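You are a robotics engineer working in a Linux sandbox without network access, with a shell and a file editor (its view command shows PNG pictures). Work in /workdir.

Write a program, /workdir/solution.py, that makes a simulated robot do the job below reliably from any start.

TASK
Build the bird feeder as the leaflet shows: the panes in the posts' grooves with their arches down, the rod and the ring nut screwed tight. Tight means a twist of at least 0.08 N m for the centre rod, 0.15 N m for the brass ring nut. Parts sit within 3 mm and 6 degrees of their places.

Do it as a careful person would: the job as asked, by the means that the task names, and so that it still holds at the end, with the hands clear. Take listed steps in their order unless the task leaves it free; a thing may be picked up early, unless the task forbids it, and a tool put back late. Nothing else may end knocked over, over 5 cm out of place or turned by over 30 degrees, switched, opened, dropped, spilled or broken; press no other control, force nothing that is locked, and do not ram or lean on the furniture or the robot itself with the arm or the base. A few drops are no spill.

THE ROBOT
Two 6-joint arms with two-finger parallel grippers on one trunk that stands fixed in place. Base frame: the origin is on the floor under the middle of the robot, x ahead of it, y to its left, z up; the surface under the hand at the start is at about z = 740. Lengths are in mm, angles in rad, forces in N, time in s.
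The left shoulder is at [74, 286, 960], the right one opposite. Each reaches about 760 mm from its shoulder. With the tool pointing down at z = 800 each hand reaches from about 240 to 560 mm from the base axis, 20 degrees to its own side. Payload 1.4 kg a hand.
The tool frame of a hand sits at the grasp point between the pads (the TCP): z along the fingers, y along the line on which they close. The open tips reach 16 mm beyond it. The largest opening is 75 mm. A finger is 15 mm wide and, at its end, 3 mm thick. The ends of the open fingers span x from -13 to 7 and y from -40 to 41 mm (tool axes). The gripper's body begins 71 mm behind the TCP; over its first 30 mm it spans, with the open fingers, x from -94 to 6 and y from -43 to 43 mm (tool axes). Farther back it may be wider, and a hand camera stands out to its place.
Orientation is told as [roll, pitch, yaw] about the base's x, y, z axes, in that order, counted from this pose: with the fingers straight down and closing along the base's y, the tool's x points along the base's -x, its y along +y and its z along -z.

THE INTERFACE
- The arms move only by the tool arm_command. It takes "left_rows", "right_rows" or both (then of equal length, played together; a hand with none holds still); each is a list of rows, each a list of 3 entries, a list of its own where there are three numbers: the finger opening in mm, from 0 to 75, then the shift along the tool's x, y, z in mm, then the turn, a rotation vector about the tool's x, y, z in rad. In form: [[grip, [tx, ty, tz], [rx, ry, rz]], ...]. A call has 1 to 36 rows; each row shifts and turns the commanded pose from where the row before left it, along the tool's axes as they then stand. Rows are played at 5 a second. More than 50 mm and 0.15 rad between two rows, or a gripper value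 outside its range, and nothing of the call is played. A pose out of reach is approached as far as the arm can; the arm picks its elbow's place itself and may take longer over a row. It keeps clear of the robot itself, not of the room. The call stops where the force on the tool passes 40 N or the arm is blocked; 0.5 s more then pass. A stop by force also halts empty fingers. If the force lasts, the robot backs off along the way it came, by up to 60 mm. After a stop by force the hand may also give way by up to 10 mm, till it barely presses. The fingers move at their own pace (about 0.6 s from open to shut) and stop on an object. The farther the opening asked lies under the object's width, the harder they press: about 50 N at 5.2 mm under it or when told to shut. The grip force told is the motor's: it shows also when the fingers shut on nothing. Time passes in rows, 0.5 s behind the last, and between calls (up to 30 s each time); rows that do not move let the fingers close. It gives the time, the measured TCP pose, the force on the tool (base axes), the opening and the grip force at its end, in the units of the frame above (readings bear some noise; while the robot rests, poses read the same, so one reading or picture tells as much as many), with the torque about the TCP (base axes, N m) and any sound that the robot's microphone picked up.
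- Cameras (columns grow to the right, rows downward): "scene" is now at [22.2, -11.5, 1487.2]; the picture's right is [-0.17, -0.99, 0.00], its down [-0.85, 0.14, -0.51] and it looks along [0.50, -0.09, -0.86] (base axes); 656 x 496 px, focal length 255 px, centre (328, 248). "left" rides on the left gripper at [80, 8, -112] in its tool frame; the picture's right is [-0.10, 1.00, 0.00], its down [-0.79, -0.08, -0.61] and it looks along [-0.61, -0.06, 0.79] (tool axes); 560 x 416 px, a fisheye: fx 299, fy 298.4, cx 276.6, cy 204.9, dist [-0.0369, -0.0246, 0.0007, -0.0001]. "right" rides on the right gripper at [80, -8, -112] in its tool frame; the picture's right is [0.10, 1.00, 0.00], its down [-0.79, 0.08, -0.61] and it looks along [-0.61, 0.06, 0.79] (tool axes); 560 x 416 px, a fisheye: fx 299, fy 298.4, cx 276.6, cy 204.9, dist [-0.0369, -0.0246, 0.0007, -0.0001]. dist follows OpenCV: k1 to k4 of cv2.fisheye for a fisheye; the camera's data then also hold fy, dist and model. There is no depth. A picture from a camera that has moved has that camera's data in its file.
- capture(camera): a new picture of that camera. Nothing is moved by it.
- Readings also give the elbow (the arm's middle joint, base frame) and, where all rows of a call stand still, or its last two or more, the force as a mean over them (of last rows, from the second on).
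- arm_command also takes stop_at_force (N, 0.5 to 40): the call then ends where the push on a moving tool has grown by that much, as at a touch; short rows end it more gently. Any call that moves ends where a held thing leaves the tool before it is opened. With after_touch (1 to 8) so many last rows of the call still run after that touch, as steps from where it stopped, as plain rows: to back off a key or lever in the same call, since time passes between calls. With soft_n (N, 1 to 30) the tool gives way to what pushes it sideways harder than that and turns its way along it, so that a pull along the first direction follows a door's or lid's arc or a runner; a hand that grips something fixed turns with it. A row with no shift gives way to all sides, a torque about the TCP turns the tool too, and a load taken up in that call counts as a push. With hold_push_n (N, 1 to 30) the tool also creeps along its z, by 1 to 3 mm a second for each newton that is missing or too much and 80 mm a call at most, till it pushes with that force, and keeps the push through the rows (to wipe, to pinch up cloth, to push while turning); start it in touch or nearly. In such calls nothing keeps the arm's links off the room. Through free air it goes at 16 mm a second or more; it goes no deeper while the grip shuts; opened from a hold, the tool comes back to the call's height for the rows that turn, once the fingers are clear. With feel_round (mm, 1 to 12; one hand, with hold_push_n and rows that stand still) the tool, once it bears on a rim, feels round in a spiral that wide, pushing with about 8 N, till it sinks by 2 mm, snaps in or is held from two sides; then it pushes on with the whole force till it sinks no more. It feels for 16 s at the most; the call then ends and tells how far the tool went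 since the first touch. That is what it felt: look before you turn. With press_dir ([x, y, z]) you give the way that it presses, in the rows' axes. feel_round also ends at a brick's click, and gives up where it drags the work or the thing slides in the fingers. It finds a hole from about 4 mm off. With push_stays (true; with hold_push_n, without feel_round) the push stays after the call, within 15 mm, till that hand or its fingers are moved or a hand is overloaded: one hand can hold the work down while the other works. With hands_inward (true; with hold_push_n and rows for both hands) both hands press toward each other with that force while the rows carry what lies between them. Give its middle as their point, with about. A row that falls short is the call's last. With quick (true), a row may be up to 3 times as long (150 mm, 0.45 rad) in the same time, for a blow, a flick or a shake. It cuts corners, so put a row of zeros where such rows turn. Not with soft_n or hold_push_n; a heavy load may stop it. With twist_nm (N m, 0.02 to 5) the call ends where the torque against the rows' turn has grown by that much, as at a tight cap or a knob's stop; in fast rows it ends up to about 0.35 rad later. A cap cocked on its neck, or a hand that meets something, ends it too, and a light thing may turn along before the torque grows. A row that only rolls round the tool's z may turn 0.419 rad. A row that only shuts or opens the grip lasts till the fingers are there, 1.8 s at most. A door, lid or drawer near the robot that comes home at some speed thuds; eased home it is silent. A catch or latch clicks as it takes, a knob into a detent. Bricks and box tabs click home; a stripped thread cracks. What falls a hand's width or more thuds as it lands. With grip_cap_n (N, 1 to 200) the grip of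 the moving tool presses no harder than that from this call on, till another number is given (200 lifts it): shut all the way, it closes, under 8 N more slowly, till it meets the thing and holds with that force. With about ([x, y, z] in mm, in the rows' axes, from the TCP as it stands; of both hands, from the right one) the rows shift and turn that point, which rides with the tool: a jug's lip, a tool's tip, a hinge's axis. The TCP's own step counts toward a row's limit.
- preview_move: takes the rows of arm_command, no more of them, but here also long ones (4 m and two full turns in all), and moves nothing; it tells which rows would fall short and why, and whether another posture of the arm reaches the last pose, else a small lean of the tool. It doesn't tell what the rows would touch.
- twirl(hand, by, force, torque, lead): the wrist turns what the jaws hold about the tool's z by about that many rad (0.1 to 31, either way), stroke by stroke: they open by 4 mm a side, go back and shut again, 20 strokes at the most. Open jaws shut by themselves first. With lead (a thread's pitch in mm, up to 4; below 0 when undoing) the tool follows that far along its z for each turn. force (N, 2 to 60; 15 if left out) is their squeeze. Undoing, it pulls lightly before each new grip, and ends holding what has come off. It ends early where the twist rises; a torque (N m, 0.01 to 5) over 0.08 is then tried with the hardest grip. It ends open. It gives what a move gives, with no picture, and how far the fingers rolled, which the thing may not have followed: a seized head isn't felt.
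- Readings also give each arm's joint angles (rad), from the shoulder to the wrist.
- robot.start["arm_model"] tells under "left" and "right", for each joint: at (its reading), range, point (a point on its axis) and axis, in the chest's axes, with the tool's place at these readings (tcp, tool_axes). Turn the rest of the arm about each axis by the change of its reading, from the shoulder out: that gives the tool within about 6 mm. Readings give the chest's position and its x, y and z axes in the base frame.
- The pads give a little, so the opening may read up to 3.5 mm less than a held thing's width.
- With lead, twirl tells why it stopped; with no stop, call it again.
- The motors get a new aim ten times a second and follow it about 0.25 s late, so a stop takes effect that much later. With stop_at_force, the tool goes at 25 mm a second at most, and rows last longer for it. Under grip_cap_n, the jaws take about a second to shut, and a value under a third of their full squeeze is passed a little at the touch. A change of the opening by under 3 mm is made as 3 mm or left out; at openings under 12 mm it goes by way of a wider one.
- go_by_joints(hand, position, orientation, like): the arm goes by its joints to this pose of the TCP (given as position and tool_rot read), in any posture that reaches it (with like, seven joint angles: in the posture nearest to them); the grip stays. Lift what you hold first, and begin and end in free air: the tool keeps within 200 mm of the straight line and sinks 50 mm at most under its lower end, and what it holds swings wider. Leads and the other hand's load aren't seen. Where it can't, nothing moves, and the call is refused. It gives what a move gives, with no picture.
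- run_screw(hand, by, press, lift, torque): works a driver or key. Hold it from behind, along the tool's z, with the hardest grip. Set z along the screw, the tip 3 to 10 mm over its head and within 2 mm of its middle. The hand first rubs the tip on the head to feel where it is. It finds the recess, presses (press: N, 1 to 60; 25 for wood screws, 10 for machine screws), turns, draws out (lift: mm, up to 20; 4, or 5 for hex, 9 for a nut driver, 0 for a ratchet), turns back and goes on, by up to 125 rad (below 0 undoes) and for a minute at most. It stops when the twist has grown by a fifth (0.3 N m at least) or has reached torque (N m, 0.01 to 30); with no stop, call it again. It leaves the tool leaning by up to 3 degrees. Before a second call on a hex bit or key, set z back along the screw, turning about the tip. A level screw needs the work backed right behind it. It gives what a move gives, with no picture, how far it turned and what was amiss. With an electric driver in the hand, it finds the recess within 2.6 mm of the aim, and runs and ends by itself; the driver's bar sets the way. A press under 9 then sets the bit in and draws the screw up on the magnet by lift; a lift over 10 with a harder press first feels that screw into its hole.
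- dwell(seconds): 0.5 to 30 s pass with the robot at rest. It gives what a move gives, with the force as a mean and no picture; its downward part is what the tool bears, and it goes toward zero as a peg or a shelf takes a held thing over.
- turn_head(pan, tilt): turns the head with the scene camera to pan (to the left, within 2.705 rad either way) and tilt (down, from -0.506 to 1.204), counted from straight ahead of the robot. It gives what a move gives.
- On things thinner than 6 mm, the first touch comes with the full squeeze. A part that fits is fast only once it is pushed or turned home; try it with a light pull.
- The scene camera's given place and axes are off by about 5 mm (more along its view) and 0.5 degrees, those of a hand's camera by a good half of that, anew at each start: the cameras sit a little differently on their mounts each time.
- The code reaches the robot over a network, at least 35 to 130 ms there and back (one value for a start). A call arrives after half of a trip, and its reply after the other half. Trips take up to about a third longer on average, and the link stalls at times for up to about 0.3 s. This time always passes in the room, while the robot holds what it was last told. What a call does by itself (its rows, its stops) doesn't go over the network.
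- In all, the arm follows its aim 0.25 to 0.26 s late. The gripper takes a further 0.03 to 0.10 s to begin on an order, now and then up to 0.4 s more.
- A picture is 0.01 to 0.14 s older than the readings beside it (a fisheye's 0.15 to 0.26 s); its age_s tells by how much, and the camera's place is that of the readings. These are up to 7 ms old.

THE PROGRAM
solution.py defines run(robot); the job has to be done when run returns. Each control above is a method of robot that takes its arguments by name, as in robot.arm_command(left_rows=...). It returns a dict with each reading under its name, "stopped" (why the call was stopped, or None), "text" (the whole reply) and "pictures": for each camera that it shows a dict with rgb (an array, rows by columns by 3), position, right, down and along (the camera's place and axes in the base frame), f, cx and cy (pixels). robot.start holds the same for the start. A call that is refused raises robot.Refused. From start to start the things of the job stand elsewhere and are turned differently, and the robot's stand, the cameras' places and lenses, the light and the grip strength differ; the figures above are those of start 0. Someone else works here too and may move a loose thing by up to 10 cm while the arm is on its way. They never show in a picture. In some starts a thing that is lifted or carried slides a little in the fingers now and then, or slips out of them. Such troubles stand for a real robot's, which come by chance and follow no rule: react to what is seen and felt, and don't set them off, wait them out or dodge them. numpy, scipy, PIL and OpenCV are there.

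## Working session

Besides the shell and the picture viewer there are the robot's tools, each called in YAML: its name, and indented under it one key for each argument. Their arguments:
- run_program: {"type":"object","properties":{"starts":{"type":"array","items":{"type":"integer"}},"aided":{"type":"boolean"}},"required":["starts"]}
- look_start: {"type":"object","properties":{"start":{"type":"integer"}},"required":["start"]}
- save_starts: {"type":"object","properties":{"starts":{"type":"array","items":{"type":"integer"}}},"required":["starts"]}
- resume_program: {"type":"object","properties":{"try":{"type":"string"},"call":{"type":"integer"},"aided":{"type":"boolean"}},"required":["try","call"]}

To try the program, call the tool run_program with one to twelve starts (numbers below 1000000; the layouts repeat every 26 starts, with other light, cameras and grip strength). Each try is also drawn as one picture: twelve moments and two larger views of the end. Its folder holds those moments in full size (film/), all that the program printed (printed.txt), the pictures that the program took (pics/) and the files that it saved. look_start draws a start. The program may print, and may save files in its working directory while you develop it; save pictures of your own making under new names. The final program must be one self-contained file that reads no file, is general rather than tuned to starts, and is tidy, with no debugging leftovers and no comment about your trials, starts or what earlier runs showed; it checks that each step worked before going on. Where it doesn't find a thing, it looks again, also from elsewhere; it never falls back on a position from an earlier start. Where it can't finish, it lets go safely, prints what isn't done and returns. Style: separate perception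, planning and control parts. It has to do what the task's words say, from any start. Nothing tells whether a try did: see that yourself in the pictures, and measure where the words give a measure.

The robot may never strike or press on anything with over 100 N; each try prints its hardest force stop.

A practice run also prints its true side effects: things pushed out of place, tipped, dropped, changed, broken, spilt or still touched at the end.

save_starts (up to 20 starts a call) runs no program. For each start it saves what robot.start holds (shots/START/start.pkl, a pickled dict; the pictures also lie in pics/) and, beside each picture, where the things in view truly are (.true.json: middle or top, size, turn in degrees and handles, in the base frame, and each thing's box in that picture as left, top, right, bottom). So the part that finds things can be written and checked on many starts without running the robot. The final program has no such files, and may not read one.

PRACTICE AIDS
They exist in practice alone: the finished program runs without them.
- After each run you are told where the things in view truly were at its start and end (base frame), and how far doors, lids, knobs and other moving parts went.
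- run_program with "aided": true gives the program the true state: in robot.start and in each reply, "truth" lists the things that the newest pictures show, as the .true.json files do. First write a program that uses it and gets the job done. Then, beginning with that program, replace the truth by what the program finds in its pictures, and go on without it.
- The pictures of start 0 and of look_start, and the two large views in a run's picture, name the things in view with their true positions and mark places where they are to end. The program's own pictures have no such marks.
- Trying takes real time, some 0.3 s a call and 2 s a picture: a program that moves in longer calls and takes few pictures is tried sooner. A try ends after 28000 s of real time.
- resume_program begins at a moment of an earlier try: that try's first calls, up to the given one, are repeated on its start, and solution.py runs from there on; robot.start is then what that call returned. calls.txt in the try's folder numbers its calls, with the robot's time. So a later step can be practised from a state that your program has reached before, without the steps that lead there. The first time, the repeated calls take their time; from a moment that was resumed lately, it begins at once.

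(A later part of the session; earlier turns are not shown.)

```bash
cd /workdir; cat src/j_grasp.py src/k_site.py src/m_drive.py
```

```text
# ======================================================================================================================
# Planning: grasps
# ======================================================================================================================

BACK_OFF, TAKE_GAP, LEAVE_GAP, TURN_GAP, LIFT = 35.0, 12.0, 8.0, 22.0, 12.0
STROKE_STEP = 0.08


class Hold:
    """A way to hold a thing: the arm, the tool's pose in the thing's frame, and the width between the pads."""

    def __init__(self, arm, grasp, width):
        self.arm, self.grasp, self.width = arm, grasp, width


def strain(room):
    """The cost of a posture that keeps so far from the limits."""
    return np.where(room > 0.03, 0.06 / np.maximum(room, 0.03), np.inf)


def tightness(clearance):
    return np.where(clearance > 0, 1 / (1 + np.maximum(clearance, 0) / 2), np.inf)


def still_room(world, without=()):
    """The obstacles that stay when the arms are out of the way."""
    nodes = [thing for thing in world.things if thing not in without and not world.holder(thing)]
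    return Room(nodes + world.zones + [world.plate])


def grasp_costs(arm, room, kind, t, grasps, gaps, rise, past_it=True):
    """The cost of each grasp for taking or leaving a thing at pose t, from where it is lifted by rise.

    The hand has to come in along its z with the given gap, clear of all else and, with past_it, of the thing.
    """
    tools, gaps = (t @ grasps).reshape(-1, 4, 4), np.broadcast_to(gaps, grasps.shape[:-2]).ravel()
    stages = [tools, tools @ shift(0, 0, -BACK_OFF), moved_by(tools, rise * Z)]
    stages += [moved_by(tools, height * Z) for height in np.arange(35, rise - 10, 35)]
    postures, margins = arm.inverse(stages, 1)
    costs = strain(margins.min(0))
    with_thing = Room(room.nodes + [Node(t, None, kind.shape)]) if past_it else room
    for i, stage in enumerate(postures):
        rows = np.flatnonzero(np.isfinite(costs))
        if len(rows):
            cost = tightness((with_thing if i < 2 else room).clearance(arm, stage[rows], gaps[rows]))
            costs[rows] += cost if i == 0 else 0.3 * cost
    return costs.reshape(grasps.shape[:-2])


def all_grasps(kind):
    """A kind's grasps in each of its spins."""
    return kind.spins[:, None] @ kind.grasps


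def take_costs(world, arm, thing, without=()):
    kind = thing.kind
    return grasp_costs(arm, still_room(world, (thing, *without)), kind, thing.world(), all_grasps(kind),
                       kind.widths + TAKE_GAP, thing.depth + LIFT) + kind.costs


def seat_costs(world, arm, thing, seat, grasps, widths):
    """The cost of each of some grasps for putting a thing into a seat, in each of the spins that it may have there."""
    kind = thing.kind
    t = world.base.world() @ seat @ shift(0, 0, kind.fall)
    costs = grasp_costs(arm, still_room(world, [thing]), kind, t, kind.seat_spins[:, None] @ grasps,
                        widths + LEAVE_GAP, kind.entry - kind.fall + LIFT, False)
    if kind.thread:
        onward = np.maximum.accumulate([np.roll(costs, i, 0) for i in range(9)])
        costs = onward[2] + 0.25 * np.isinf(onward).sum(0)
    return costs


def cheapest(costs):
    return np.unravel_index(np.argmin(costs), np.shape(costs))


def plan_seating(world, arm, seats):
    """The cheapest of some seats for what an arm holds: (cost, seat, the thing's pose in it)."""
    thing = arm.held
    costs = [seat_costs(world, arm, thing, seat, inv(thing.t)[None], arm.gap)[:, 0] for seat in seats]
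    i, spin = cheapest(costs)
    return costs[i][spin], seats[i], seats[i] @ thing.kind.seat_spins[spin]


def seating_options(world, arm, thing, seats):
    """The cost of each of a kind's grasps for putting a thing in the best of some seats."""
    kind = thing.kind
    return np.min([seat_costs(world, arm, thing, seat, kind.grasps, kind.widths) for seat in seats], (0, 1))


def plan_stroke(room, arm, thing, tool, gap):
    """The postures that turn a tool clockwise round an upright thing, as far as it goes."""
    angles = np.arange(0, 3.5, STROKE_STEP)
    postures, margins = arm.inverse([spun(tool, thing.world()[:3, 3], -angle) for angle in angles])
    clear = room.clearance(arm, postures, gap)
    bad = (margins < 0.02) | (clear < min(1, clear[0] - 1)) | np.r_[False, np.abs(np.diff(postures, axis=0)).max(1) > 0.3]
    return postures[:max(bad.argmax(), 1)] if bad.any() else postures


def plan_screwing(world, thing):
    """The hold on a thing that stands on its thread from which the longest strokes can be made."""
    thread, room, choices = thing.kind.thread, still_room(world, [thing]), []
    for arm, spin in itertools.product(world.arms, spins(24)):
        tool = thing.world() @ spin @ thread.grasp
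        postures = plan_stroke(room, arm, thing, tool, thread.width + TURN_GAP)
        cost = 3 * strain(arm.room(postures)).max() + 5 * (arm.inverse(tool @ shift(0, 0, -BACK_OFF))[1] < 0.01)
        choices.append((cost - len(postures), Hold(arm, spin @ thread.grasp, thread.width)))
    if min(choices, key=first)[0] > -8:
        raise Trouble("no way to turn the " + thing.name)
    return min(choices, key=first)[1]


def arm_nodes(arm, q, gap):
    """An arm's parts as they would stand in some posture."""
    frames = arm.frames(q[None])
    parts = hand_parts(arm, frames[6], gap) + [(arm.joints[i].shape, frames[i]) for i in (1, 2, 3)]
    return [Node(poses[0], None, shape) for shape, poses in parts]


def hands_apart(hold, taker, grasps, widths):
    """How far a second hand keeps from one that holds a thing, while the one comes in and the other leaves."""
    tools = np.array([hold.grasp, hold.grasp @ shift(0, 0, -BACK_OFF / 2)])
    parts = hand_parts(hold.arm, tools, [hold.width, hold.width + LEAVE_GAP])
    giver = Room([Node(t, None, shape) for shape, poses in parts for t in poses])
    return np.min([giver.gaps(shape, poses) for back in (0, BACK_OFF / 2)
                   for shape, poses in hand_parts(taker, grasps @ shift(0, 0, -back), widths + TAKE_GAP)], 0)


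def plan_hand_over(world, thing, hold, wishes, rng):
    """Where and how the other hand takes a thing over; wishes are the costs of the kind's grasps for it.

    Gives (cost, the giver's posture, the taker's hold), or None.
    """
    kind, giver, taker = thing.kind, hold.arm, world.other(hold.arm)
    spin, index = np.nonzero(np.broadcast_to(np.isfinite(wishes), all_grasps(kind).shape[:2]))
    if not len(index):
        return None
    grasps, widths = all_grasps(kind)[spin, index], kind.widths[index]
    costs = wishes[index] + kind.costs[index] + tightness(hands_apart(hold, taker, grasps, widths) - 2)
    costs += 1 + grasps[:, :3, 2] @ hold.grasp[:3, 2]
    best = np.argsort(costs)[:min(40, np.isfinite(costs).sum())]
    if not len(best):
        return None
    grasps, widths, costs = grasps[best], widths[best], costs[best]

    count = 500
    tools = np.tile(pose(), (count, 1, 1))
    tools[:, :3, 3] = rng.uniform((280, -220, 850), (580, 220, 1080), (count, 3))
    angles = rng.uniform((-2.0, 0.0, -2.0), (0.3, 1.7, 2.0), (count, 3)) * (giver.side, -1, 1)
    tools[:, :3, :3] = Rotation.from_euler("ZYZ", angles).as_matrix() @ TOOL_DOWN
    giving, margins = giver.inverse([tools, tools @ shift(0, 0, -BACK_OFF)], 1)
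    away = np.linalg.norm(tools[:, :2, 3] - world.base.world()[:2, 3], axis=1)
    own = strain(margins.min(0)) + np.clip((190 - away) / 100, 0, 1) + (tools[:, 2, 3] - 850) / 400
    room = still_room(world, [thing])
    rows = np.flatnonzero(np.isfinite(own))
    rows = rows[room.clearance(giver, giving[0, rows], hold.width, (kind.shape, inv(hold.grasp))) > 20]
    taken = (tools[rows] @ inv(hold.grasp))[:, None] @ grasps
    taking, margins = taker.inverse([taken, taken @ shift(0, 0, -BACK_OFF)], 1)
    total = own[rows, None] + costs + strain(margins.min(0))
    for i, j in zip(*np.unravel_index(np.argsort(total, None)[:min(60, np.isfinite(total).sum())], total.shape)):
        limbs = Room(arm_nodes(giver, giving[0, rows[i]], hold.width)[4:] + room.nodes)
        if limbs.clearance(taker, taking[:, i, j], widths[j] + TAKE_GAP).min() > 20:
            return total[i, j], giving[0, rows[i]], Hold(taker, grasps[j], widths[j])
    return None


def relay_options(world, arm, thing, wishes):
    """The cost of each of a kind's grasps for the other hand, if an arm is then to take the thing back as it wishes."""
    kind, costs = thing.kind, [np.full(len(wishes), np.inf)]
    for spin, i in itertools.product(kind.spins[::len(kind.spins) // 4 + 1], np.argsort(wishes + kind.costs)[:18:3]):
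        if np.isfinite(wishes[i]):
            hold = Hold(arm, spin @ kind.grasps[i], kind.widths[i])
            apart = hands_apart(hold, world.other(arm), kind.grasps, kind.widths)
            costs.append(wishes[i] + 1 + kind.grasps[:, :3, 2] @ hold.grasp[:3, 2] + tightness(apart - 4))
    return np.min(costs, 0)


def plan_take(world, thing, seats, rng):
    """How to take a thing: so that it can go straight to a seat, else by a hand-over, else anyhow. None if not at all."""
    kind = thing.kind
    takes = np.array([take_costs(world, arm, thing) for arm in world.arms])

    def hold(choice):
        return Hold(world.arms[choice[0]], all_grasps(kind)[choice[1:]], kind.widths[choice[2]])

    if not np.isfinite(takes).any():
        return None
    if seats:
        wishes = np.array([seating_options(world, arm, thing, seats) for arm in world.arms])
        direct = takes + wishes[:, None]
        if direct.min() < 4.5:
            return hold(cheapest(direct))
        choices = [(direct.min(), cheapest(direct))]
        varied = takes + rng.uniform(0, 0.5, takes.shape) + np.where(np.isfinite(wishes[::-1].min(1)), 0, 9)[:, None, None]
        for choice in zip(*np.unravel_index(np.argsort(varied, None)[:min(6, np.isfinite(takes).sum())], takes.shape)):
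            over = plan_hand_over(world, thing, hold(choice), wishes[1 - choice[0]], rng)
            if over:
                choices.append((takes[choice] + over[0], choice))
        if np.isfinite(min(choices, key=first)[0]):
            return hold(min(choices, key=first)[1])
    return hold(cheapest(takes))


def plan_pairing(world, things, seats):
    """The seat for the first of some like things, chosen so that all of them can be put in with the least trouble."""
    kind = things[0].kind
    takes = np.array([[take_costs(world, arm, thing, things[:i]).min(0) for arm in world.arms]
                      for i, thing in enumerate(things)])
    puts = np.array([[seating_options(world, arm, things[0], [seat]) for arm in world.arms] for seat in seats])
    direct = (takes[:, None] + puts).min((2, 3))
    handed = 4 + (takes.min(2)[:, None] + (puts + kind.costs).min(2)[:, ::-1]).min(2)
    costs = np.minimum(np.minimum(direct, handed), 15)
    order = min(itertools.permutations(range(len(seats)), len(things)), key=lambda way: costs[range(len(way)), way].sum())
    return seats[order[0]]


def plan_spot(world, arm, keep_off, rng, near=None):
    """A free place on the table, in easy reach, where an arm can put down what it holds; keep_off is a Room."""
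    thing, count = arm.held, 1500
    spots = rng.uniform((215, world.sides[0] + 60, -PI), (560, world.sides[1] - 60, PI), (count, 3))
    rests = [rest @ spin for rest, _ in thing.kind.rests for spin in thing.kind.spins]
    rest = min(rests, key=lambda t: (t @ inv(thing.t))[2, 2].round(1))
    poses = np.array([flat(x, y, TABLE, yaw) for x, y, yaw in spots]) @ rest
    postures, margins = arm.inverse(poses @ inv(thing.t), 1)
    near = thing.middle() if near is None else near
    costs = strain(margins) + np.linalg.norm(poses[:, :2, 3] - near[:2], axis=1) / 300
    costs += np.maximum(np.linalg.norm(poses[:, :2, 3] - arm.foot[:2], axis=1) - 380, 0) / 100
    room = still_room(world, [thing])

    def check(chosen):
        free = np.minimum(room.gaps(thing.shape, poses[chosen]), keep_off.gaps(thing.shape, poses[chosen])) > 22
        for i in np.flatnonzero(free):
            free[i] = grasp_costs(arm, room, thing.kind, poses[chosen[i]], inv(thing.t)[None], arm.gap + 16, 40)[0] < 3
            if free[i]:
                break
        return free

    best = first_clear(np.argsort(costs)[:np.isfinite(costs).sum()], check)
    if best is None:
        raise Trouble("no free place for the " + thing.name)
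    return poses[best]


def plan_rake(world, thing):
    """How shut fingers bear on a thing that can't be gripped and draw it nearer: the arm and the tool's two poses."""
    room, t, choices = still_room(world, [thing]), thing.world(), []
    points = carry(t, thing.shape.beads[:, :3])
    points = points[points[:, 2] > points[:, 2].max() - 2]
    for arm, tilt, side in itertools.product(world.arms, (0.5, 0.7, 0.9, 1.0, 1.1), SIDES):
        out = unit((thing.middle() - arm.foot) * (1, 1, 0))
        pulls = [rot(Z * angle) @ out * -length for angle in fan(1.2, 0.3) for length in (25, 45, 70, 100)]
        pulls = [pull for pull in pulls if room.gaps(thing.shape, moved_by(t, np.outer((0.3, 0.6, 1), pull))).min() > 8]
        if not pulls:
            continue
        pull = min(pulls, key=lambda way: way @ out + 0.3 * norm(way))
        leaning = pose((0, 0, 0), rot(Z * math.atan2(out[1], out[0])) @ rot(Y * -tilt) @ TOOL_DOWN @ rot(Z * side * PI / 2))
        tools = moved_by(leaning @ shift(-1, 0, -FINGERTIP[0][2]), points + 3 * out)
        postures, margins = arm.inverse([tools, moved_by(tools, pull), moved_by(tools, 25 * Z)], 2)
        clear = np.min([room.clearance(arm, stage, 0) for stage in postures], 0)
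        costs = strain(margins.min(0) + 0.025) / 3 + tightness(clear) + pull @ out / 50
        costs += np.abs(cross(points - thing.middle(), unit(pull))[:, 2]) / 20
        choices.append((costs.min(), arm, tools[costs.argmin()], moved_by(tools[costs.argmin()], pull)))
    if not choices or not np.isfinite(min(choices, key=first)[0]):
        raise Trouble("the %s is out of reach" % thing.name)
    return min(choices, key=first)[1:]


# ======================================================================================================================
# Planning: the place to build at
# ======================================================================================================================

SITE_X = 320.0


def fixed_room(world):
    holders = world.of_kind(PERCH_BLOCK, *STOCK)
    return Room([thing for thing in world.things if any(map(thing.hangs_on, holders))] + world.zones + [world.plate])


def plan_site(world):
    """Where both arms reach all of the feeder: square to the robot, and as near to its middle as the holders allow."""
    yaw = round(yaw_of(world.base.t) / (PI / 2)) * PI / 2
    sites = np.array([flat(SITE_X, y, TABLE, yaw) for y in range(0, 250, 5)])
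    return sites[np.argmax(fixed_room(world).gaps(BASE.shape, sites) > 11)]


def sliding(a, b):
    """The poses that the base goes through from a to b."""
    way = offset(a, b)
    return np.array([between(a, b, share) for share in np.linspace(0, 1, int(norm(way[:3]) / 10 + abs(way[5]) * 15) + 2)])


def plan_slide(world, site):
    """The poses that the base goes through to a site, past the holders."""
    start, room, ways = world.base.t, fixed_room(world), []
    least = min(8, room.gaps(BASE.shape, start[None])[0] - 2)
    for share, aside, turned in itertools.product((0.0, 0.3, 0.6), (0, 15, 35, 60), (0.3, 1.0)):
        yaw = yaw_of(start) + turned * wrap(yaw_of(site) - yaw_of(start))
        x, y = between(start, site, share)[:2, 3]
        via = flat(x, max(y, site[1, 3]) + aside if aside else y, TABLE, yaw)
        ways.append(np.vstack([sliding(start, via), sliding(via, site)[1:]]))
    for way in [sliding(start, site)] + sorted(ways, key=len):
        if room.gaps(BASE.shape, way).min() > least:
            return way
    raise Trouble("no way for the base past the holders")


def swept_room(way):
    """The space that the base needs on its way and at its end."""
    around = zone_shape((-145, -115, 0), (145, 115, RIM))
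    return Room([Node(t, None, BASE.shape) for t in way[::3]] + [Node(way[-1], None, around)])


def in_the_way(world, way):
    room, fixed = swept_room(way), fixed_room(world).nodes
    loose = [thing for thing in world.things if not thing.hangs_on(world.base) and thing not in fixed]
    return [thing for thing in loose if room.gaps(thing.shape, thing.world()[None])[0] < 12]


def plan_drag(world, way):
    """The hold on the base's rim that takes it farthest along a way, and through how many of its poses."""
    room, best = still_room(world, [world.base]), []
    grasps = all_grasps(BASE).reshape(-1, 4, 4)
    widths, along = np.tile(BASE.widths, 2), unit(way[-1, :3, 3] - way[0, :3, 3])
    lever = np.abs(cross((way[0] @ grasps)[:, :3, 3] - way[0, :3, 3], along)[:, 2])
    for arm in world.arms:
        costs = np.array([grasp_costs(arm, room, BASE, t, grasps, widths + TAKE_GAP, 0) for t in way[::2]])
        costs = np.maximum.accumulate(costs, 0)
        total = costs + np.tile(BASE.costs, 2) + lever / 60 + 6 * np.linspace(1, 0, len(costs))[:, None]
        if len(costs) > 1:
            total[0] = np.inf
        reached, i = cheapest(total)
        count = len(way) if reached == len(costs) - 1 else 2 * reached + 1
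        best.append((total[reached, i], Hold(arm, grasps[i], widths[i]), count))
    if not np.isfinite(min(best, key=first)[0]):
        raise Trouble("no hold on the base")
    return min(best, key=first)[1:]


# ======================================================================================================================
# Control: playing paths as rows
# ======================================================================================================================

class Driver:
    """Moves the arms along paths of postures and keeps track of what they were last told."""

    DRAG = vec(3, 5, 2.4, 2.2, 1.5, 1) / 1000

    def __init__(self, robot, world):
        self.robot, self.world = robot, world
        self.aims = {arm: arm.q.copy() for arm in world.arms}
        self.grips = {arm: 75.0 for arm in world.arms}
        self.reply = robot.start

    def _rows(self, arm, postures):
        rows, before = [], self.aims[arm]
        for q in postures:
            for count in itertools.count(1):
                stops = np.linspace(before, q, count + 1)
                tools = arm.forward(stops, nominal=True)
                ways = np.array([offset(a, b) for a, b in zip(tools, tools[1:])])
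                if (np.linalg.norm(ways.reshape(-1, 2, 3), axis=2) < (49.5, 0.149)).all():
                    break
            rows += [(stop, [self.grips[arm], way[:3].tolist(), way[3:].tolist()]) for stop, way in zip(stops[1:], ways)]
            before = q
        return rows

    def play(self, arm, postures, **options):
        """Plays postures, one to a row; raises Trouble if the arm was stopped or could not follow."""
        rows = self._rows(arm, postures)
        for begin in range(0, len(rows), 36):
            stops, part = zip(*rows[begin:begin + 36])
            try:
                load, self.reply = arm.held, self.robot.arm_command(**{arm.name + "_rows": list(part)}, **options)
            except self.robot.Refused as refusal:
                raise Trouble("a move was refused: %s" % refusal) from refusal
            self.world.read(self.reply)
            self.aims[arm] = stops[-1]
            short = re.search("out of reach|would meet[^.\n]*", self.reply["text"])
            cause = self.reply["stopped"] or (short and short.group()) or (load is not arm.held and "it lost its load")
            if cause:
                self.aims[arm] = arm.q.copy()
                raise Trouble("the %s arm stopped: %s" % (arm.name, cause))

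    def _finish(self, arm, postures):
        """Plays a path through free air and comes to rest; what the arm then lags beyond its friction is an offset."""
        lead = self._led(arm, postures, 1.0)[-1] - postures[-1]
        self.play(arm, np.vstack([postures, postures[-1], postures[-1]]))
        self.aims[arm] = arm.q + np.clip(self.aims[arm] - arm.q, lead - 0.6 * self.DRAG, lead + 0.6 * self.DRAG)

    def go(self, arm, goal, without=()):
        """Goes to a posture by a clear route."""
        room = room_for(self.world, arm, without)
        gap = arm.gap if arm.held else max(arm.gap, self.grips[arm])
        legs = plan_route(room, arm, self.aims[arm], goal, gap, load_of(arm))
        rows = [paced(arm, postures, np.clip(10 + 2.2 * clear, 12, 46)) for postures, clear in legs]
        self._finish(arm, np.vstack(rows))

    def _led(self, arm, postures, gain=6.0):
        """Postures to ask for so that the joints, which lag by their friction, go through the given ones."""
        steps = np.diff(np.vstack([arm.q, postures]), axis=0)
        lead, led = np.clip(self.aims[arm] - arm.q, -self.DRAG, self.DRAG), []
        for q, change in zip(postures, steps):
            lead = np.clip(lead + gain * change, -self.DRAG, self.DRAG)
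            led.append(q + lead)
        return np.array(led)

    def follow(self, arm, postures, top, push=None, **options):
        """Goes along a dense path of postures, pushing with some force on what is in the way."""
        rows = self._led(arm, paced(arm, postures, top))
        if push is not None:
            rows += [arm.jacobian(q).T @ np.r_[push / 1000, 0, 0, 0] / arm.STIFFNESS for q in rows]
        self.play(arm, np.vstack([rows, rows[-1]]), **options)

    def glide(self, arm, goal, top=20.0, push=None):
        """Takes the tool straight to a pose."""
        self.follow(arm, straight(arm, arm.tool.world(), goal), top, push)

    def glide_freely(self, arm, goal, top=20.0):
        """Glides through free air; by as much as the arm misses the pose, this move and later ones are put right."""
        for _ in range(2):
            postures = straight(arm, arm.tool.world(), goal)
            self.follow(arm, postures, top)
            self.aims[arm] = self.aims[arm] + 0.7 * (arm.q - postures[-1])
            if norm((arm.tool.world() - goal)[:3, 3]) < 4:
                return

    def sink(self, arm, tools, wind_up=0.0):
        """Goes through tool poses, one to a row, with each joint led the way it turns as the tool sinks.

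        wind_up, one for each row, first sets the joints back, so that all come to the end from that side.
        """
        postures, margins = arm.inverse(tools)
        if margins.min() < -0.01:
            raise Trouble("out of the %s arm's reach" % arm.name)
        sense = np.where(np.linalg.solve(arm.jacobian(postures[-1]), np.r_[-Z, 0, 0, 0]) < -1e-4, -1, 1)
        rows = postures + sense * (self.DRAG - np.reshape(wind_up, (-1, 1)) * (self.DRAG + 0.008))
        self.play(arm, np.vstack([rows, rows[-1]]))

    def grip(self, arm, opening, force=200.0):
        self.grips[arm] = float(np.clip(opening, 0, 75))
        self.play(arm, [self.aims[arm]], grip_cap_n=force)

    def twist(self, arm):
        """The torque that works against a hand that turns clockwise, as seen from above."""
        return self.reply[arm.name + "_moment"][2]

    def turn_head(self, pan, tilt):
        self.world.read(self.robot.turn_head(pan=pan, tilt=tilt))

    def look(self, name):
        return self.world.view(name, self.robot.capture(camera=name)["pictures"][name])
```

```bash
cd /workdir; cat src/n_skills.py src/o_fit.py
```

```text
# ======================================================================================================================
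# Control: looking, taking and putting down
# ======================================================================================================================

def posture_for(arm, tool):
    q, margin = arm.inverse(tool)
    if margin < 0:
        raise Trouble("out of the %s arm's reach" % arm.name)
    return q


def backed_off(arm, tool):
    """A pose drawn back along the tool's z, as far as the arm's reach allows."""
    tools = np.array([tool @ shift(0, 0, -back) for back in np.linspace(0, BACK_OFF, 8)])
    within = np.r_[True, arm.inverse(tools[1:])[1] > 0.01, False]
    return tools[within.argmin() - 1]


class Hands:
    """The skills that move things about."""

    def __init__(self, robot):
        self.world = World(robot.start)
        self.driver = Driver(robot, self.world)
        self.rng = np.random.default_rng(0)

    def park(self, arm, heading=1.0):
        goal = folded(arm, heading * arm.side)
        if arm.q[0] > goal[0] + 0.05 or np.abs(arm.q - goal)[1:].max() > 0.05:
            self.driver.go(arm, goal)

    def make_room(self, arm):
        self.park(self.world.other(arm))

    def glance(self, arm):
        """A picture of a hand's camera, and the holders and the base that it shows; they correct the arm's errors."""
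        view = self.driver.look(arm.name)
        return view, self.world.take_bearings(view, arm)

    def look_at(self, arm, point, distance, ignoring=(), wish=None, also=()):
        self.driver.go(arm, plan_look(self.world, arm, point, distance, self.rng, wish, ignoring, also))
        return self.glance(arm)

    def look_round(self, arm, thing, distances, point=None):
        """Looks at a thing from one side after another; yields each view and the marks seen in it."""
        sights = []

        def wish(postures, sight):
            return travel(postures, arm.q) / 1500 + 0.5 * sight[:, 2] + sum(
                2 * np.exp(-2 * ((sight - before) ** 2).sum(1)) for before in sights)

        self.make_room(arm)
        for distance in distances:
            aim = thing.middle() if point is None else point
            view, marks = self.look_at(arm, aim, distance, [thing, thing.parent], wish)
            sights.append(unit(aim - view.eye()))
            yield view, marks

    def nearer_arm(self, point):
        return min(self.world.arms, key=lambda arm: norm(point - arm.foot))

    def overviews(self):
        """Yields views of the table from one place after another, each with the middle, reach and grain to search."""
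        world = self.world
        for heading, pans in ((1.6, (0.0,)), (0.5, (0.5, -0.5)), (2.3, (0.0,))):
            for arm in world.arms:
                self.park(arm, heading)
            for pan in pans:
                self.driver.turn_head(pan, 1.05)
                yield self.driver.look("scene"), vec(500, 0, TABLE), 1000, 2.5
        for x, y in itertools.product((300, 620), np.linspace(world.sides[0] + 130, world.sides[1] - 130, 5)):
            point = vec(x, y, TABLE)
            with contextlib.suppress(Trouble):
                self.make_room(self.nearer_arm(point))
                yield self.look_at(self.nearer_arm(point), point, 330, world.things)[0], point, 260, 2.0

    def search(self, kinds):
        """Looks over the table till nothing of some kinds is missing; tells whether that came about."""
        for overview in self.overviews():
            survey(self.world, *overview)
            if not set(kinds) & set(missing(self.world)):
                return True
        return False

    def find(self, thing, arm=None):
        """Makes sure where a thing is; one that isn't there any more is forgotten."""
        world, size = self.world, thing.shape.radius
        arm = arm or self.nearer_arm(thing.middle())
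        for view, marks in self.look_round(arm, thing, (160 + size, 220 + size, 260 + size)):
            if thing in marks or (thing.parent and world.measure(view, thing)) or rediscover(world, view, thing):
                return
        if thing.kind is not BASE:
            world.forget(thing)
        raise Trouble("the %s isn't where it was" % thing.name)

    def close_on(self, hold, thing):
        """Brings a hand to a thing, with a last look from close by, and shuts it."""
        world, driver, arm = self.world, self.driver, hold.arm
        back = shift(0, 0, -BACK_OFF)
        driver.grips[arm] = min(hold.width + TAKE_GAP, 75.0)
        driver.go(arm, posture_for(arm, thing.world() @ hold.grasp @ back))
        view, marks = self.glance(arm)
        if thing not in marks and not world.measure(view, thing, 0.45) and not world.holder(thing):
            world.estimate.doubt(thing, (5, 5, 5, 0.03, 0.03, 0.03))
            raise Trouble("the %s wasn't seen in front of the fingers" % thing.name)
        try:
            driver.glide_freely(arm, thing.world() @ hold.grasp @ shift(0, 0, -0.6 * BACK_OFF))
            driver.glide(arm, thing.world() @ hold.grasp, 8)
            driver.grip(arm, 0, thing.kind.squeeze)
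            if not -5 < arm.gap - hold.width < 3 or arm.gap < 0.8:
                raise Trouble("the fingers shut to %.0f mm on the %s" % (arm.gap, thing.name))
        except Trouble:
            self.let_go(arm, max(hold.width, arm.gap))
            world.estimate.doubt(thing, (5, 5, 5, 0.03, 0.03, 0.03))
            raise

    def let_go(self, arm, width, gap=LEAVE_GAP):
        self.driver.grip(arm, width + gap)
        self.driver.glide(arm, backed_off(arm, arm.tool.world()))

    def check_held(self, arm):
        """Measures how the thing sits in a hand."""
        view, _ = self.glance(arm)
        return self.world.measure_held(view, arm.held)

    def take(self, hold, thing):
        arm = hold.arm
        self.make_room(arm)
        self.close_on(hold, thing)
        self.world.grasped(hold, thing)
        self.driver.glide_freely(arm, moved_by(arm.tool.world(), (thing.depth + LIFT) * Z), 8)
        self.check_held(arm)

    def hand_over(self, giver, posture, hold):
        thing, width = giver.held, giver.gap + 1
        self.make_room(giver)
        self.driver.go(giver, posture)
        self.close_on(hold, thing)
        giver.held = None
        self.world.grasped(hold, thing)
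        self.let_go(giver, width)
        self.check_held(hold.arm)

    def put_down(self, arm, t):
        thing, width = arm.held, arm.gap + 1
        self.make_room(arm)
        self.driver.go(arm, posture_for(arm, moved_by(t, 25 * Z) @ inv(thing.t)))
        self.driver.glide(arm, moved_by(t, -1.5 * Z) @ inv(thing.t), 6)
        arm.held = None
        self.world.lay(thing, t, 2.5, 0.05)
        self.let_go(arm, width, 14)

    def rake(self, thing):
        """Draws a thing over the table with shut fingers that bear on it."""
        world, driver = self.world, self.driver
        arm, start, end = plan_rake(world, thing)
        before, pull = thing.world(), end[:3, 3] - start[:3, 3]
        self.make_room(arm)
        driver.grip(arm, 0, 20)
        driver.go(arm, posture_for(arm, moved_by(start, 25 * Z)))
        world.measure(self.glance(arm)[0], thing)
        start, end = (moved_by(tool, (thing.world() - before)[:3, 3]) for tool in (start, end))
        driver.glide(arm, moved_by(start, 6 * Z), 8)
        try:
            driver.glide(arm, start, 4, -1.5 * Z)
            driver.follow(arm, straight(arm, start, end), 8, -1.5 * Z)
        finally:
            world.lay(thing, moved_by(thing.world(), pull), 25.0, 0.3)
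        driver.glide(arm, moved_by(end, 30 * Z))

    def drag(self, hold, way):
        """Slides the base through some poses; the soft arm is led on by as much as it lags."""
        world, driver, arm, base = self.world, self.driver, hold.arm, self.world.base
        self.make_room(arm)
        self.close_on(hold, base)
        grasp = relative(arm.tool, base)
        postures = arm.inverse(way @ grasp)[0]
        try:
            driver.follow(arm, postures, 8)
            for _ in range(5):
                lag = offset(arm.tool.world() @ inv(grasp), way[-1])
                aim = driver.aims[arm] + 0.8 * (postures[-1] - arm.q)
                if (norm(lag[:2]) < 3 and abs(lag[5]) < 0.02) or arm.room(aim) < 0 or np.abs(aim - arm.q).max() > 0.3:
                    break
                driver.play(arm, np.linspace(driver.aims[arm], aim, 5)[1:])
        finally:
            t = arm.tool.world() @ inv(grasp)
            world.lay(base, flat(*t[:2, 3], TABLE, yaw_of(t)), 4.0, 0.05)
        driver.play(arm, np.linspace(driver.aims[arm], arm.q, 4)[1:])
        self.let_go(arm, hold.width)


# ======================================================================================================================
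# Control: fitting and screwing
# ======================================================================================================================

class Fitter:
    """Puts the thing that an arm holds into a seat, while the other hand's camera watches from the side.

    goal is the thing's pose in the seat, in the base's frame.
    """

    HOVER, MOST_BIAS = 2.5, vec(8, 8, 8, 0.04, 0.04, 0.04)
    RISES, WIND_UPS = (5, 12, 18, 18, 13, 8, 4, 1.5, 0), (0, 0, 1, 0.5, 0, 0, 0, 0, 0)
    TRIES = [(0, 0), (0, 0), (0, 1), (0, -1), (1, 0), (-1, 0)]
    TOPPLE, UNSEATED = vec(0.8, 0.8, 0.5, 0.08, 0.08, 0.05), vec(3, 3, 5, 0.08, 0.08, 0.08)

    def __init__(self, hands, arm, seat, goal):
        self.hands, self.world, self.driver = hands, hands.world, hands.driver
        self.arm, self.onlookers, self.thing, self.kind = arm, [arm], arm.held, arm.held.kind
        self.seat, self.goal, self.bias = seat, goal, np.zeros(6)
        self.mates = [mate for mate in self.world.of_kind(self.kind.mate)
                      if mate.seat is not None and norm((mate.seat - goal)[:2, 3]) < 70]

    def place(self, height):
        """Where the thing should be at some height over its seat, given how its mates stand."""
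        t = self.goal @ shift(0, 0, height)
        if not self.mates:
            return t
        drawn = np.array([mate.seat[:3, 3] - t[:3, 3] for mate in self.mates]) * (1, 1, 0)
        moves = np.array([(mate.t - mate.seat) @ (0, 0, min(t[2, 3] - FLOOR, mate.shape.high[2]), 1)
                          for mate in self.mates])[:, :3] * (1, 1, 0)
        return moved_by(spun(t, t[:3, 3], cross(drawn, moves)[:, 2].sum() / ((drawn ** 2).sum() + 1)), moves.mean(0))

    def tool(self, height):
        return self.world.base.world() @ self.place(height) @ step(self.bias) @ inv(self.thing.t)

    def height(self):
        return relative(self.thing, self.world.base)[2, 3] - self.goal[2, 3]

    def error(self, height):
        return offset(self.place(height), relative(self.thing, self.world.base))

    def miss(self, height, aside):
        """How far the thing is off its line, in units of its play."""
        error = self.error(height)
        across = np.abs(error[:2] - aside) + (0, self.kind.span * abs(error[5]))
        return max((across / self.kind.play).max(), abs(error[2]) / 1.5)

    def take_in(self, view):
        if self.arm.held:
            self.world.measure_held(view, self.thing)
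        for mate in self.mates:
            self.world.measure(view, mate, 0.5, self.TOPPLE if mate.kind is POST else None)

    def sight(self):
        for arm in self.onlookers:
            self.take_in(self.hands.glance(arm)[0])

    def post_witness(self):
        """Sets the other hand's camera, if there is room, where it sees best what the hand's own sees worst."""
        world, arm, witness = self.world, self.arm, self.world.other(self.arm)
        entry = carry(world.base.world() @ self.goal, Z * (self.kind.catches[0] + self.kind.shape.low[2]))
        own = unit((entry - arm.camera.world()[:3, 3]) * (1, 1, 0) - 100 * arm.tool.world()[:3, 0] * (1, 1, 0))
        low = self.tool(self.kind.fall)
        lowered = [node for tool in (low, low @ shift(0, 0, -BACK_OFF)) for node in
                   arm_nodes(arm, arm.inverse(tool)[0], 60)]

        def wish(postures, sight):
            return travel(postures, witness.q) / 3000 + 1.5 * (sight @ own) ** 2 + 1.5 * np.abs(sight[:, 2] + 0.35)

        ignoring = [self.thing, world.base] + self.mates
        for point, more in ((entry, []), (entry + 20 * Z, arm.fingers)):
            with contextlib.suppress(Trouble):
                distance = 170 + 0.5 * self.thing.shape.radius
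                self.take_in(self.hands.look_at(witness, point, distance, ignoring + more, wish, lowered)[0])
                self.onlookers.append(witness)
                return
        self.hands.park(witness)

    def approach(self):
        self.hands.make_room(self.arm)
        self.driver.go(self.arm, posture_for(self.arm, self.tool(self.kind.entry + LIFT)))
        self.take_in(self.hands.glance(self.arm)[0])
        self.world.estimate.doubt(self.thing, 0.2 * World.SLIP, axes=inv(self.thing.t))
        self.post_witness()

    def align(self, height, aside):
        """Comes down to a height again and again, till the readings and then the pictures show the thing on its line."""
        for count in range(9):
            self.driver.sink(self.arm, [self.tool(height + rise) for rise in self.RISES], self.WIND_UPS)
            if self.miss(height, aside) < 1 + 0.1 * count or count % 4 == 3:
                self.sight()
                if self.miss(height, aside) < 1.1 + 0.1 * count:
                    return
            error = self.error(height) - np.r_[aside, 0, 0, 0, 0]
            self.bias = np.clip(self.bias - (0.9 if count == 0 else 0.6) * error, -self.MOST_BIAS, self.MOST_BIAS)
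        if self.miss(height, aside) > 4:
            raise Trouble("the %s doesn't come onto its line" % self.thing.name)

    def probe(self, catch):
        """Goes on down in short steps; tells whether the thing got past a height at which it may catch."""
        for depth in (1.5, 4.0) if self.kind.thread else (1.5, 4.0, 6.5):
            self.driver.sink(self.arm, [self.tool(catch - depth)])
            if self.height() > catch - depth + 2.6:
                return False
        return True

    def stir(self, catch, radius):
        """Slides the thing round in a small circle on what it has caught on; tells whether it then goes on down."""
        tool, middle = self.tool(catch - 4), self.thing.world()[:3, 3]
        swing = radius / max(self.kind.span, 30) if self.kind.span else 0.0
        tools = [moved_by(spun(tool, middle, swing * math.sin(2 * a)), radius * vec(math.cos(a), math.sin(a), 0))
                 for a in np.linspace(0, 2 * PI, 13)]
        self.driver.follow(self.arm, self.arm.inverse([tool] + tools + [tool])[0], 1.5)
        self.driver.sink(self.arm, [self.tool(catch - 5)])
        return self.height() < catch - 2

    def get_past(self, catch):
        """Goes down past a height at which the thing may catch; tells whether it did."""
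        if self.height() > catch + self.HOVER + 4:
            self.descend(catch + self.HOVER)
        return self.probe(catch) or (self.kind.mate is not POST and any(self.stir(catch, r) for r in (1.0, 1.8, 2.6)))

    def descend(self, height):
        """Goes down the line to a height, minding how far the thing is off it."""
        while self.height() > height + 1:
            before = self.height()
            goal = max(height, before - 30)
            self.driver.sink(self.arm, [self.tool(h) for h in np.linspace(before, goal, int((before - goal) / 6) + 2)[1:]])
            if self.height() > goal + 4:
                raise Trouble("the %s sticks on its way down" % self.thing.name)
            if self.kind is PANE:
                self.sight()
            self.bias[:2] -= np.clip(0.6 * self.error(goal)[:2], -1, 1)
            if goal == height:
                return

    def lower(self):
        kind = self.kind
        self.descend(kind.hover + self.HOVER + self.RISES[0] + 10)
        for aside in self.TRIES:
            self.align(kind.hover + self.HOVER, 1.3 * kind.play * aside)
            if all(self.get_past(catch) for catch in kind.catches):
                self.descend(kind.fall)
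                if not kind.fall:
                    self.driver.sink(self.arm, [self.tool(-2.5)])
                return
            self.world.estimate.doubt(self.thing, 0.05 * World.SLIP, axes=inv(self.thing.t))
            for mate in self.mates:
                self.world.estimate.doubt(mate, self.TOPPLE * (0.5, 0.5, 0, 0.05, 0.05, 0.3))
            self.driver.glide(self.arm, moved_by(self.arm.tool.world(), (kind.hover + 8 - self.height()) * Z), 8)
            self.sight()
        raise Trouble("the %s doesn't go in" % self.thing.name)

    def withdraw(self):
        """Takes the thing straight up and out again, if it is still held."""
        if self.arm.held:
            rise = max(self.kind.entry + LIFT - self.height(), 0)
            self.driver.glide(self.arm, moved_by(self.arm.tool.world(), rise * Z), 8)

    def leave(self):
        """Lets go and sees whether the thing has come to sit in its seat."""
        world, thing = self.world, self.thing
        self.arm.held = None
        world.stand(thing, world.base, self.goal, self.kind.entry, 0.008)
        self.hands.let_go(self.arm, self.arm.gap + 1)
        for node in self.mates + [world.base]:
            world.estimate.doubt(node, (0.4, 0.4, 0, 0, 0, 0.003))
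        seen = False
        for arm in self.onlookers[::-1]:
            view = self.hands.glance(arm)[0]
            seen |= world.measure(view, thing, 0.4, self.UNSEATED)
            self.take_in(view)
        if not seen:
            world.estimate.doubt(thing, self.UNSEATED)
            self.hands.find(thing, self.arm)
        if not world.sits(thing, self.seat):
            raise Trouble("the %s doesn't sit in its place" % thing.name)
        thing.seat = self.seat


class Screwer:
    """Screws a thing tight that a fitter has set on its thread; the fingers' squeeze limits the twist."""

    PITCH, PUSH = 1.1, vec(0, 0, -4)

    def __init__(self, hands, thing):
        self.hands, self.world, self.driver = hands, hands.world, hands.driver
        self.thing, self.thread, self.seat = thing, thing.kind.thread, SEATS[thing.kind][0]

    def on_thread(self):
        way, lean = self.world.misfit(self.thing, self.seat)
        return not self.world.holder(self.thing) and norm(way[:2]) < 5 and way[2] < self.thing.kind.entry and lean < 0.1

    def start(self, t):
        """Makes a first stroke with the hold that brought the thing to pose t on the base, and lets go."""
        thing, world = self.thing, self.world
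        arm = world.holder(thing)
        self.hands.make_room(arm)
        tool = world.base.world() @ t @ inv(thing.t)
        postures = plan_stroke(room_for(world, arm), arm, thing, tool, arm.gap + LEAVE_GAP)
        self.driver.follow(arm, postures, 30, self.PUSH)
        self.driver.follow(arm, postures[[-1, -1]], 30)
        t = relative(thing, world.base)
        arm.held = None
        world.stand(thing, world.base, flat(0, 0, t[2, 3], yaw_of(t)), thing.kind.entry, 0.004)
        self.hands.let_go(arm, arm.gap + 1, TAKE_GAP)

    def centre(self, hold):
        """Sets the open fingers round the thing, after a look at it."""
        arm, thing = hold.arm, self.thing
        self.world.measure(self.hands.glance(arm)[0], thing)
        tool = moved_by(self.world.base.world() @ hold.grasp, (thing.t[2, 3] * Z))
        if norm((arm.tool.world() - tool)[:3, 3]) > 2:
            self.driver.glide_freely(arm, tool, 10)
        return tool

    def stroke(self, hold, postures):
        """Turns the thing once and goes back; gives the twist that the wrist is relieved of as the fingers open."""
        arm, driver = hold.arm, self.driver
        driver.grip(arm, 0, self.thread.squeeze)
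        if abs(arm.gap - hold.width) > 4:
            self.hands.let_go(arm, hold.width, TURN_GAP)
            raise Trouble("the fingers shut to %.0f mm on the %s" % (arm.gap, self.thing.name))
        driver.follow(arm, postures, 49)
        wound = driver.twist(arm)
        driver.grip(arm, hold.width + TURN_GAP)
        twist = wound - driver.twist(arm)
        driver.follow(arm, postures[::-1], 49)
        return twist

    def tighten(self):
        world, thing = self.world, self.thing
        hold = plan_screwing(world, thing)
        hold.grasp = turn(Z * yaw_of(thing.t)) @ hold.grasp
        arm, twists = hold.arm, []
        self.hands.make_room(arm)
        self.driver.grips[arm] = hold.width + TURN_GAP
        self.driver.go(arm, posture_for(arm, backed_off(arm, world.base.world() @ shift(*thing.t[:3, 3]) @ hold.grasp)))
        while len(twists) < 4 or np.mean(twists[-4:]) < self.thread.twist or thing.t[2, 3] > self.seat[2, 3] + 1:
            if len(twists) == 24:
                self.hands.let_go(arm, hold.width, TURN_GAP)
                raise Trouble("the %s doesn't get tight" % thing.name)
            postures = plan_stroke(room_for(world, arm, [thing]), arm, thing, self.centre(hold), hold.width + TURN_GAP)
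            twists.append(self.stroke(hold, postures))
            angle = STROKE_STEP * (len(postures) - 1)
            height = max(thing.t[2, 3] - self.PITCH * angle / (2 * PI), self.seat[2, 3])
            thing.t = flat(*thing.t[:2, 3], height, yaw_of(thing.t) - angle)
            world.estimate.doubt(thing, (0, 0, 0.3, 0, 0, 0.2))
        self.hands.let_go(arm, hold.width, TURN_GAP)
        thing.seat = self.seat
```

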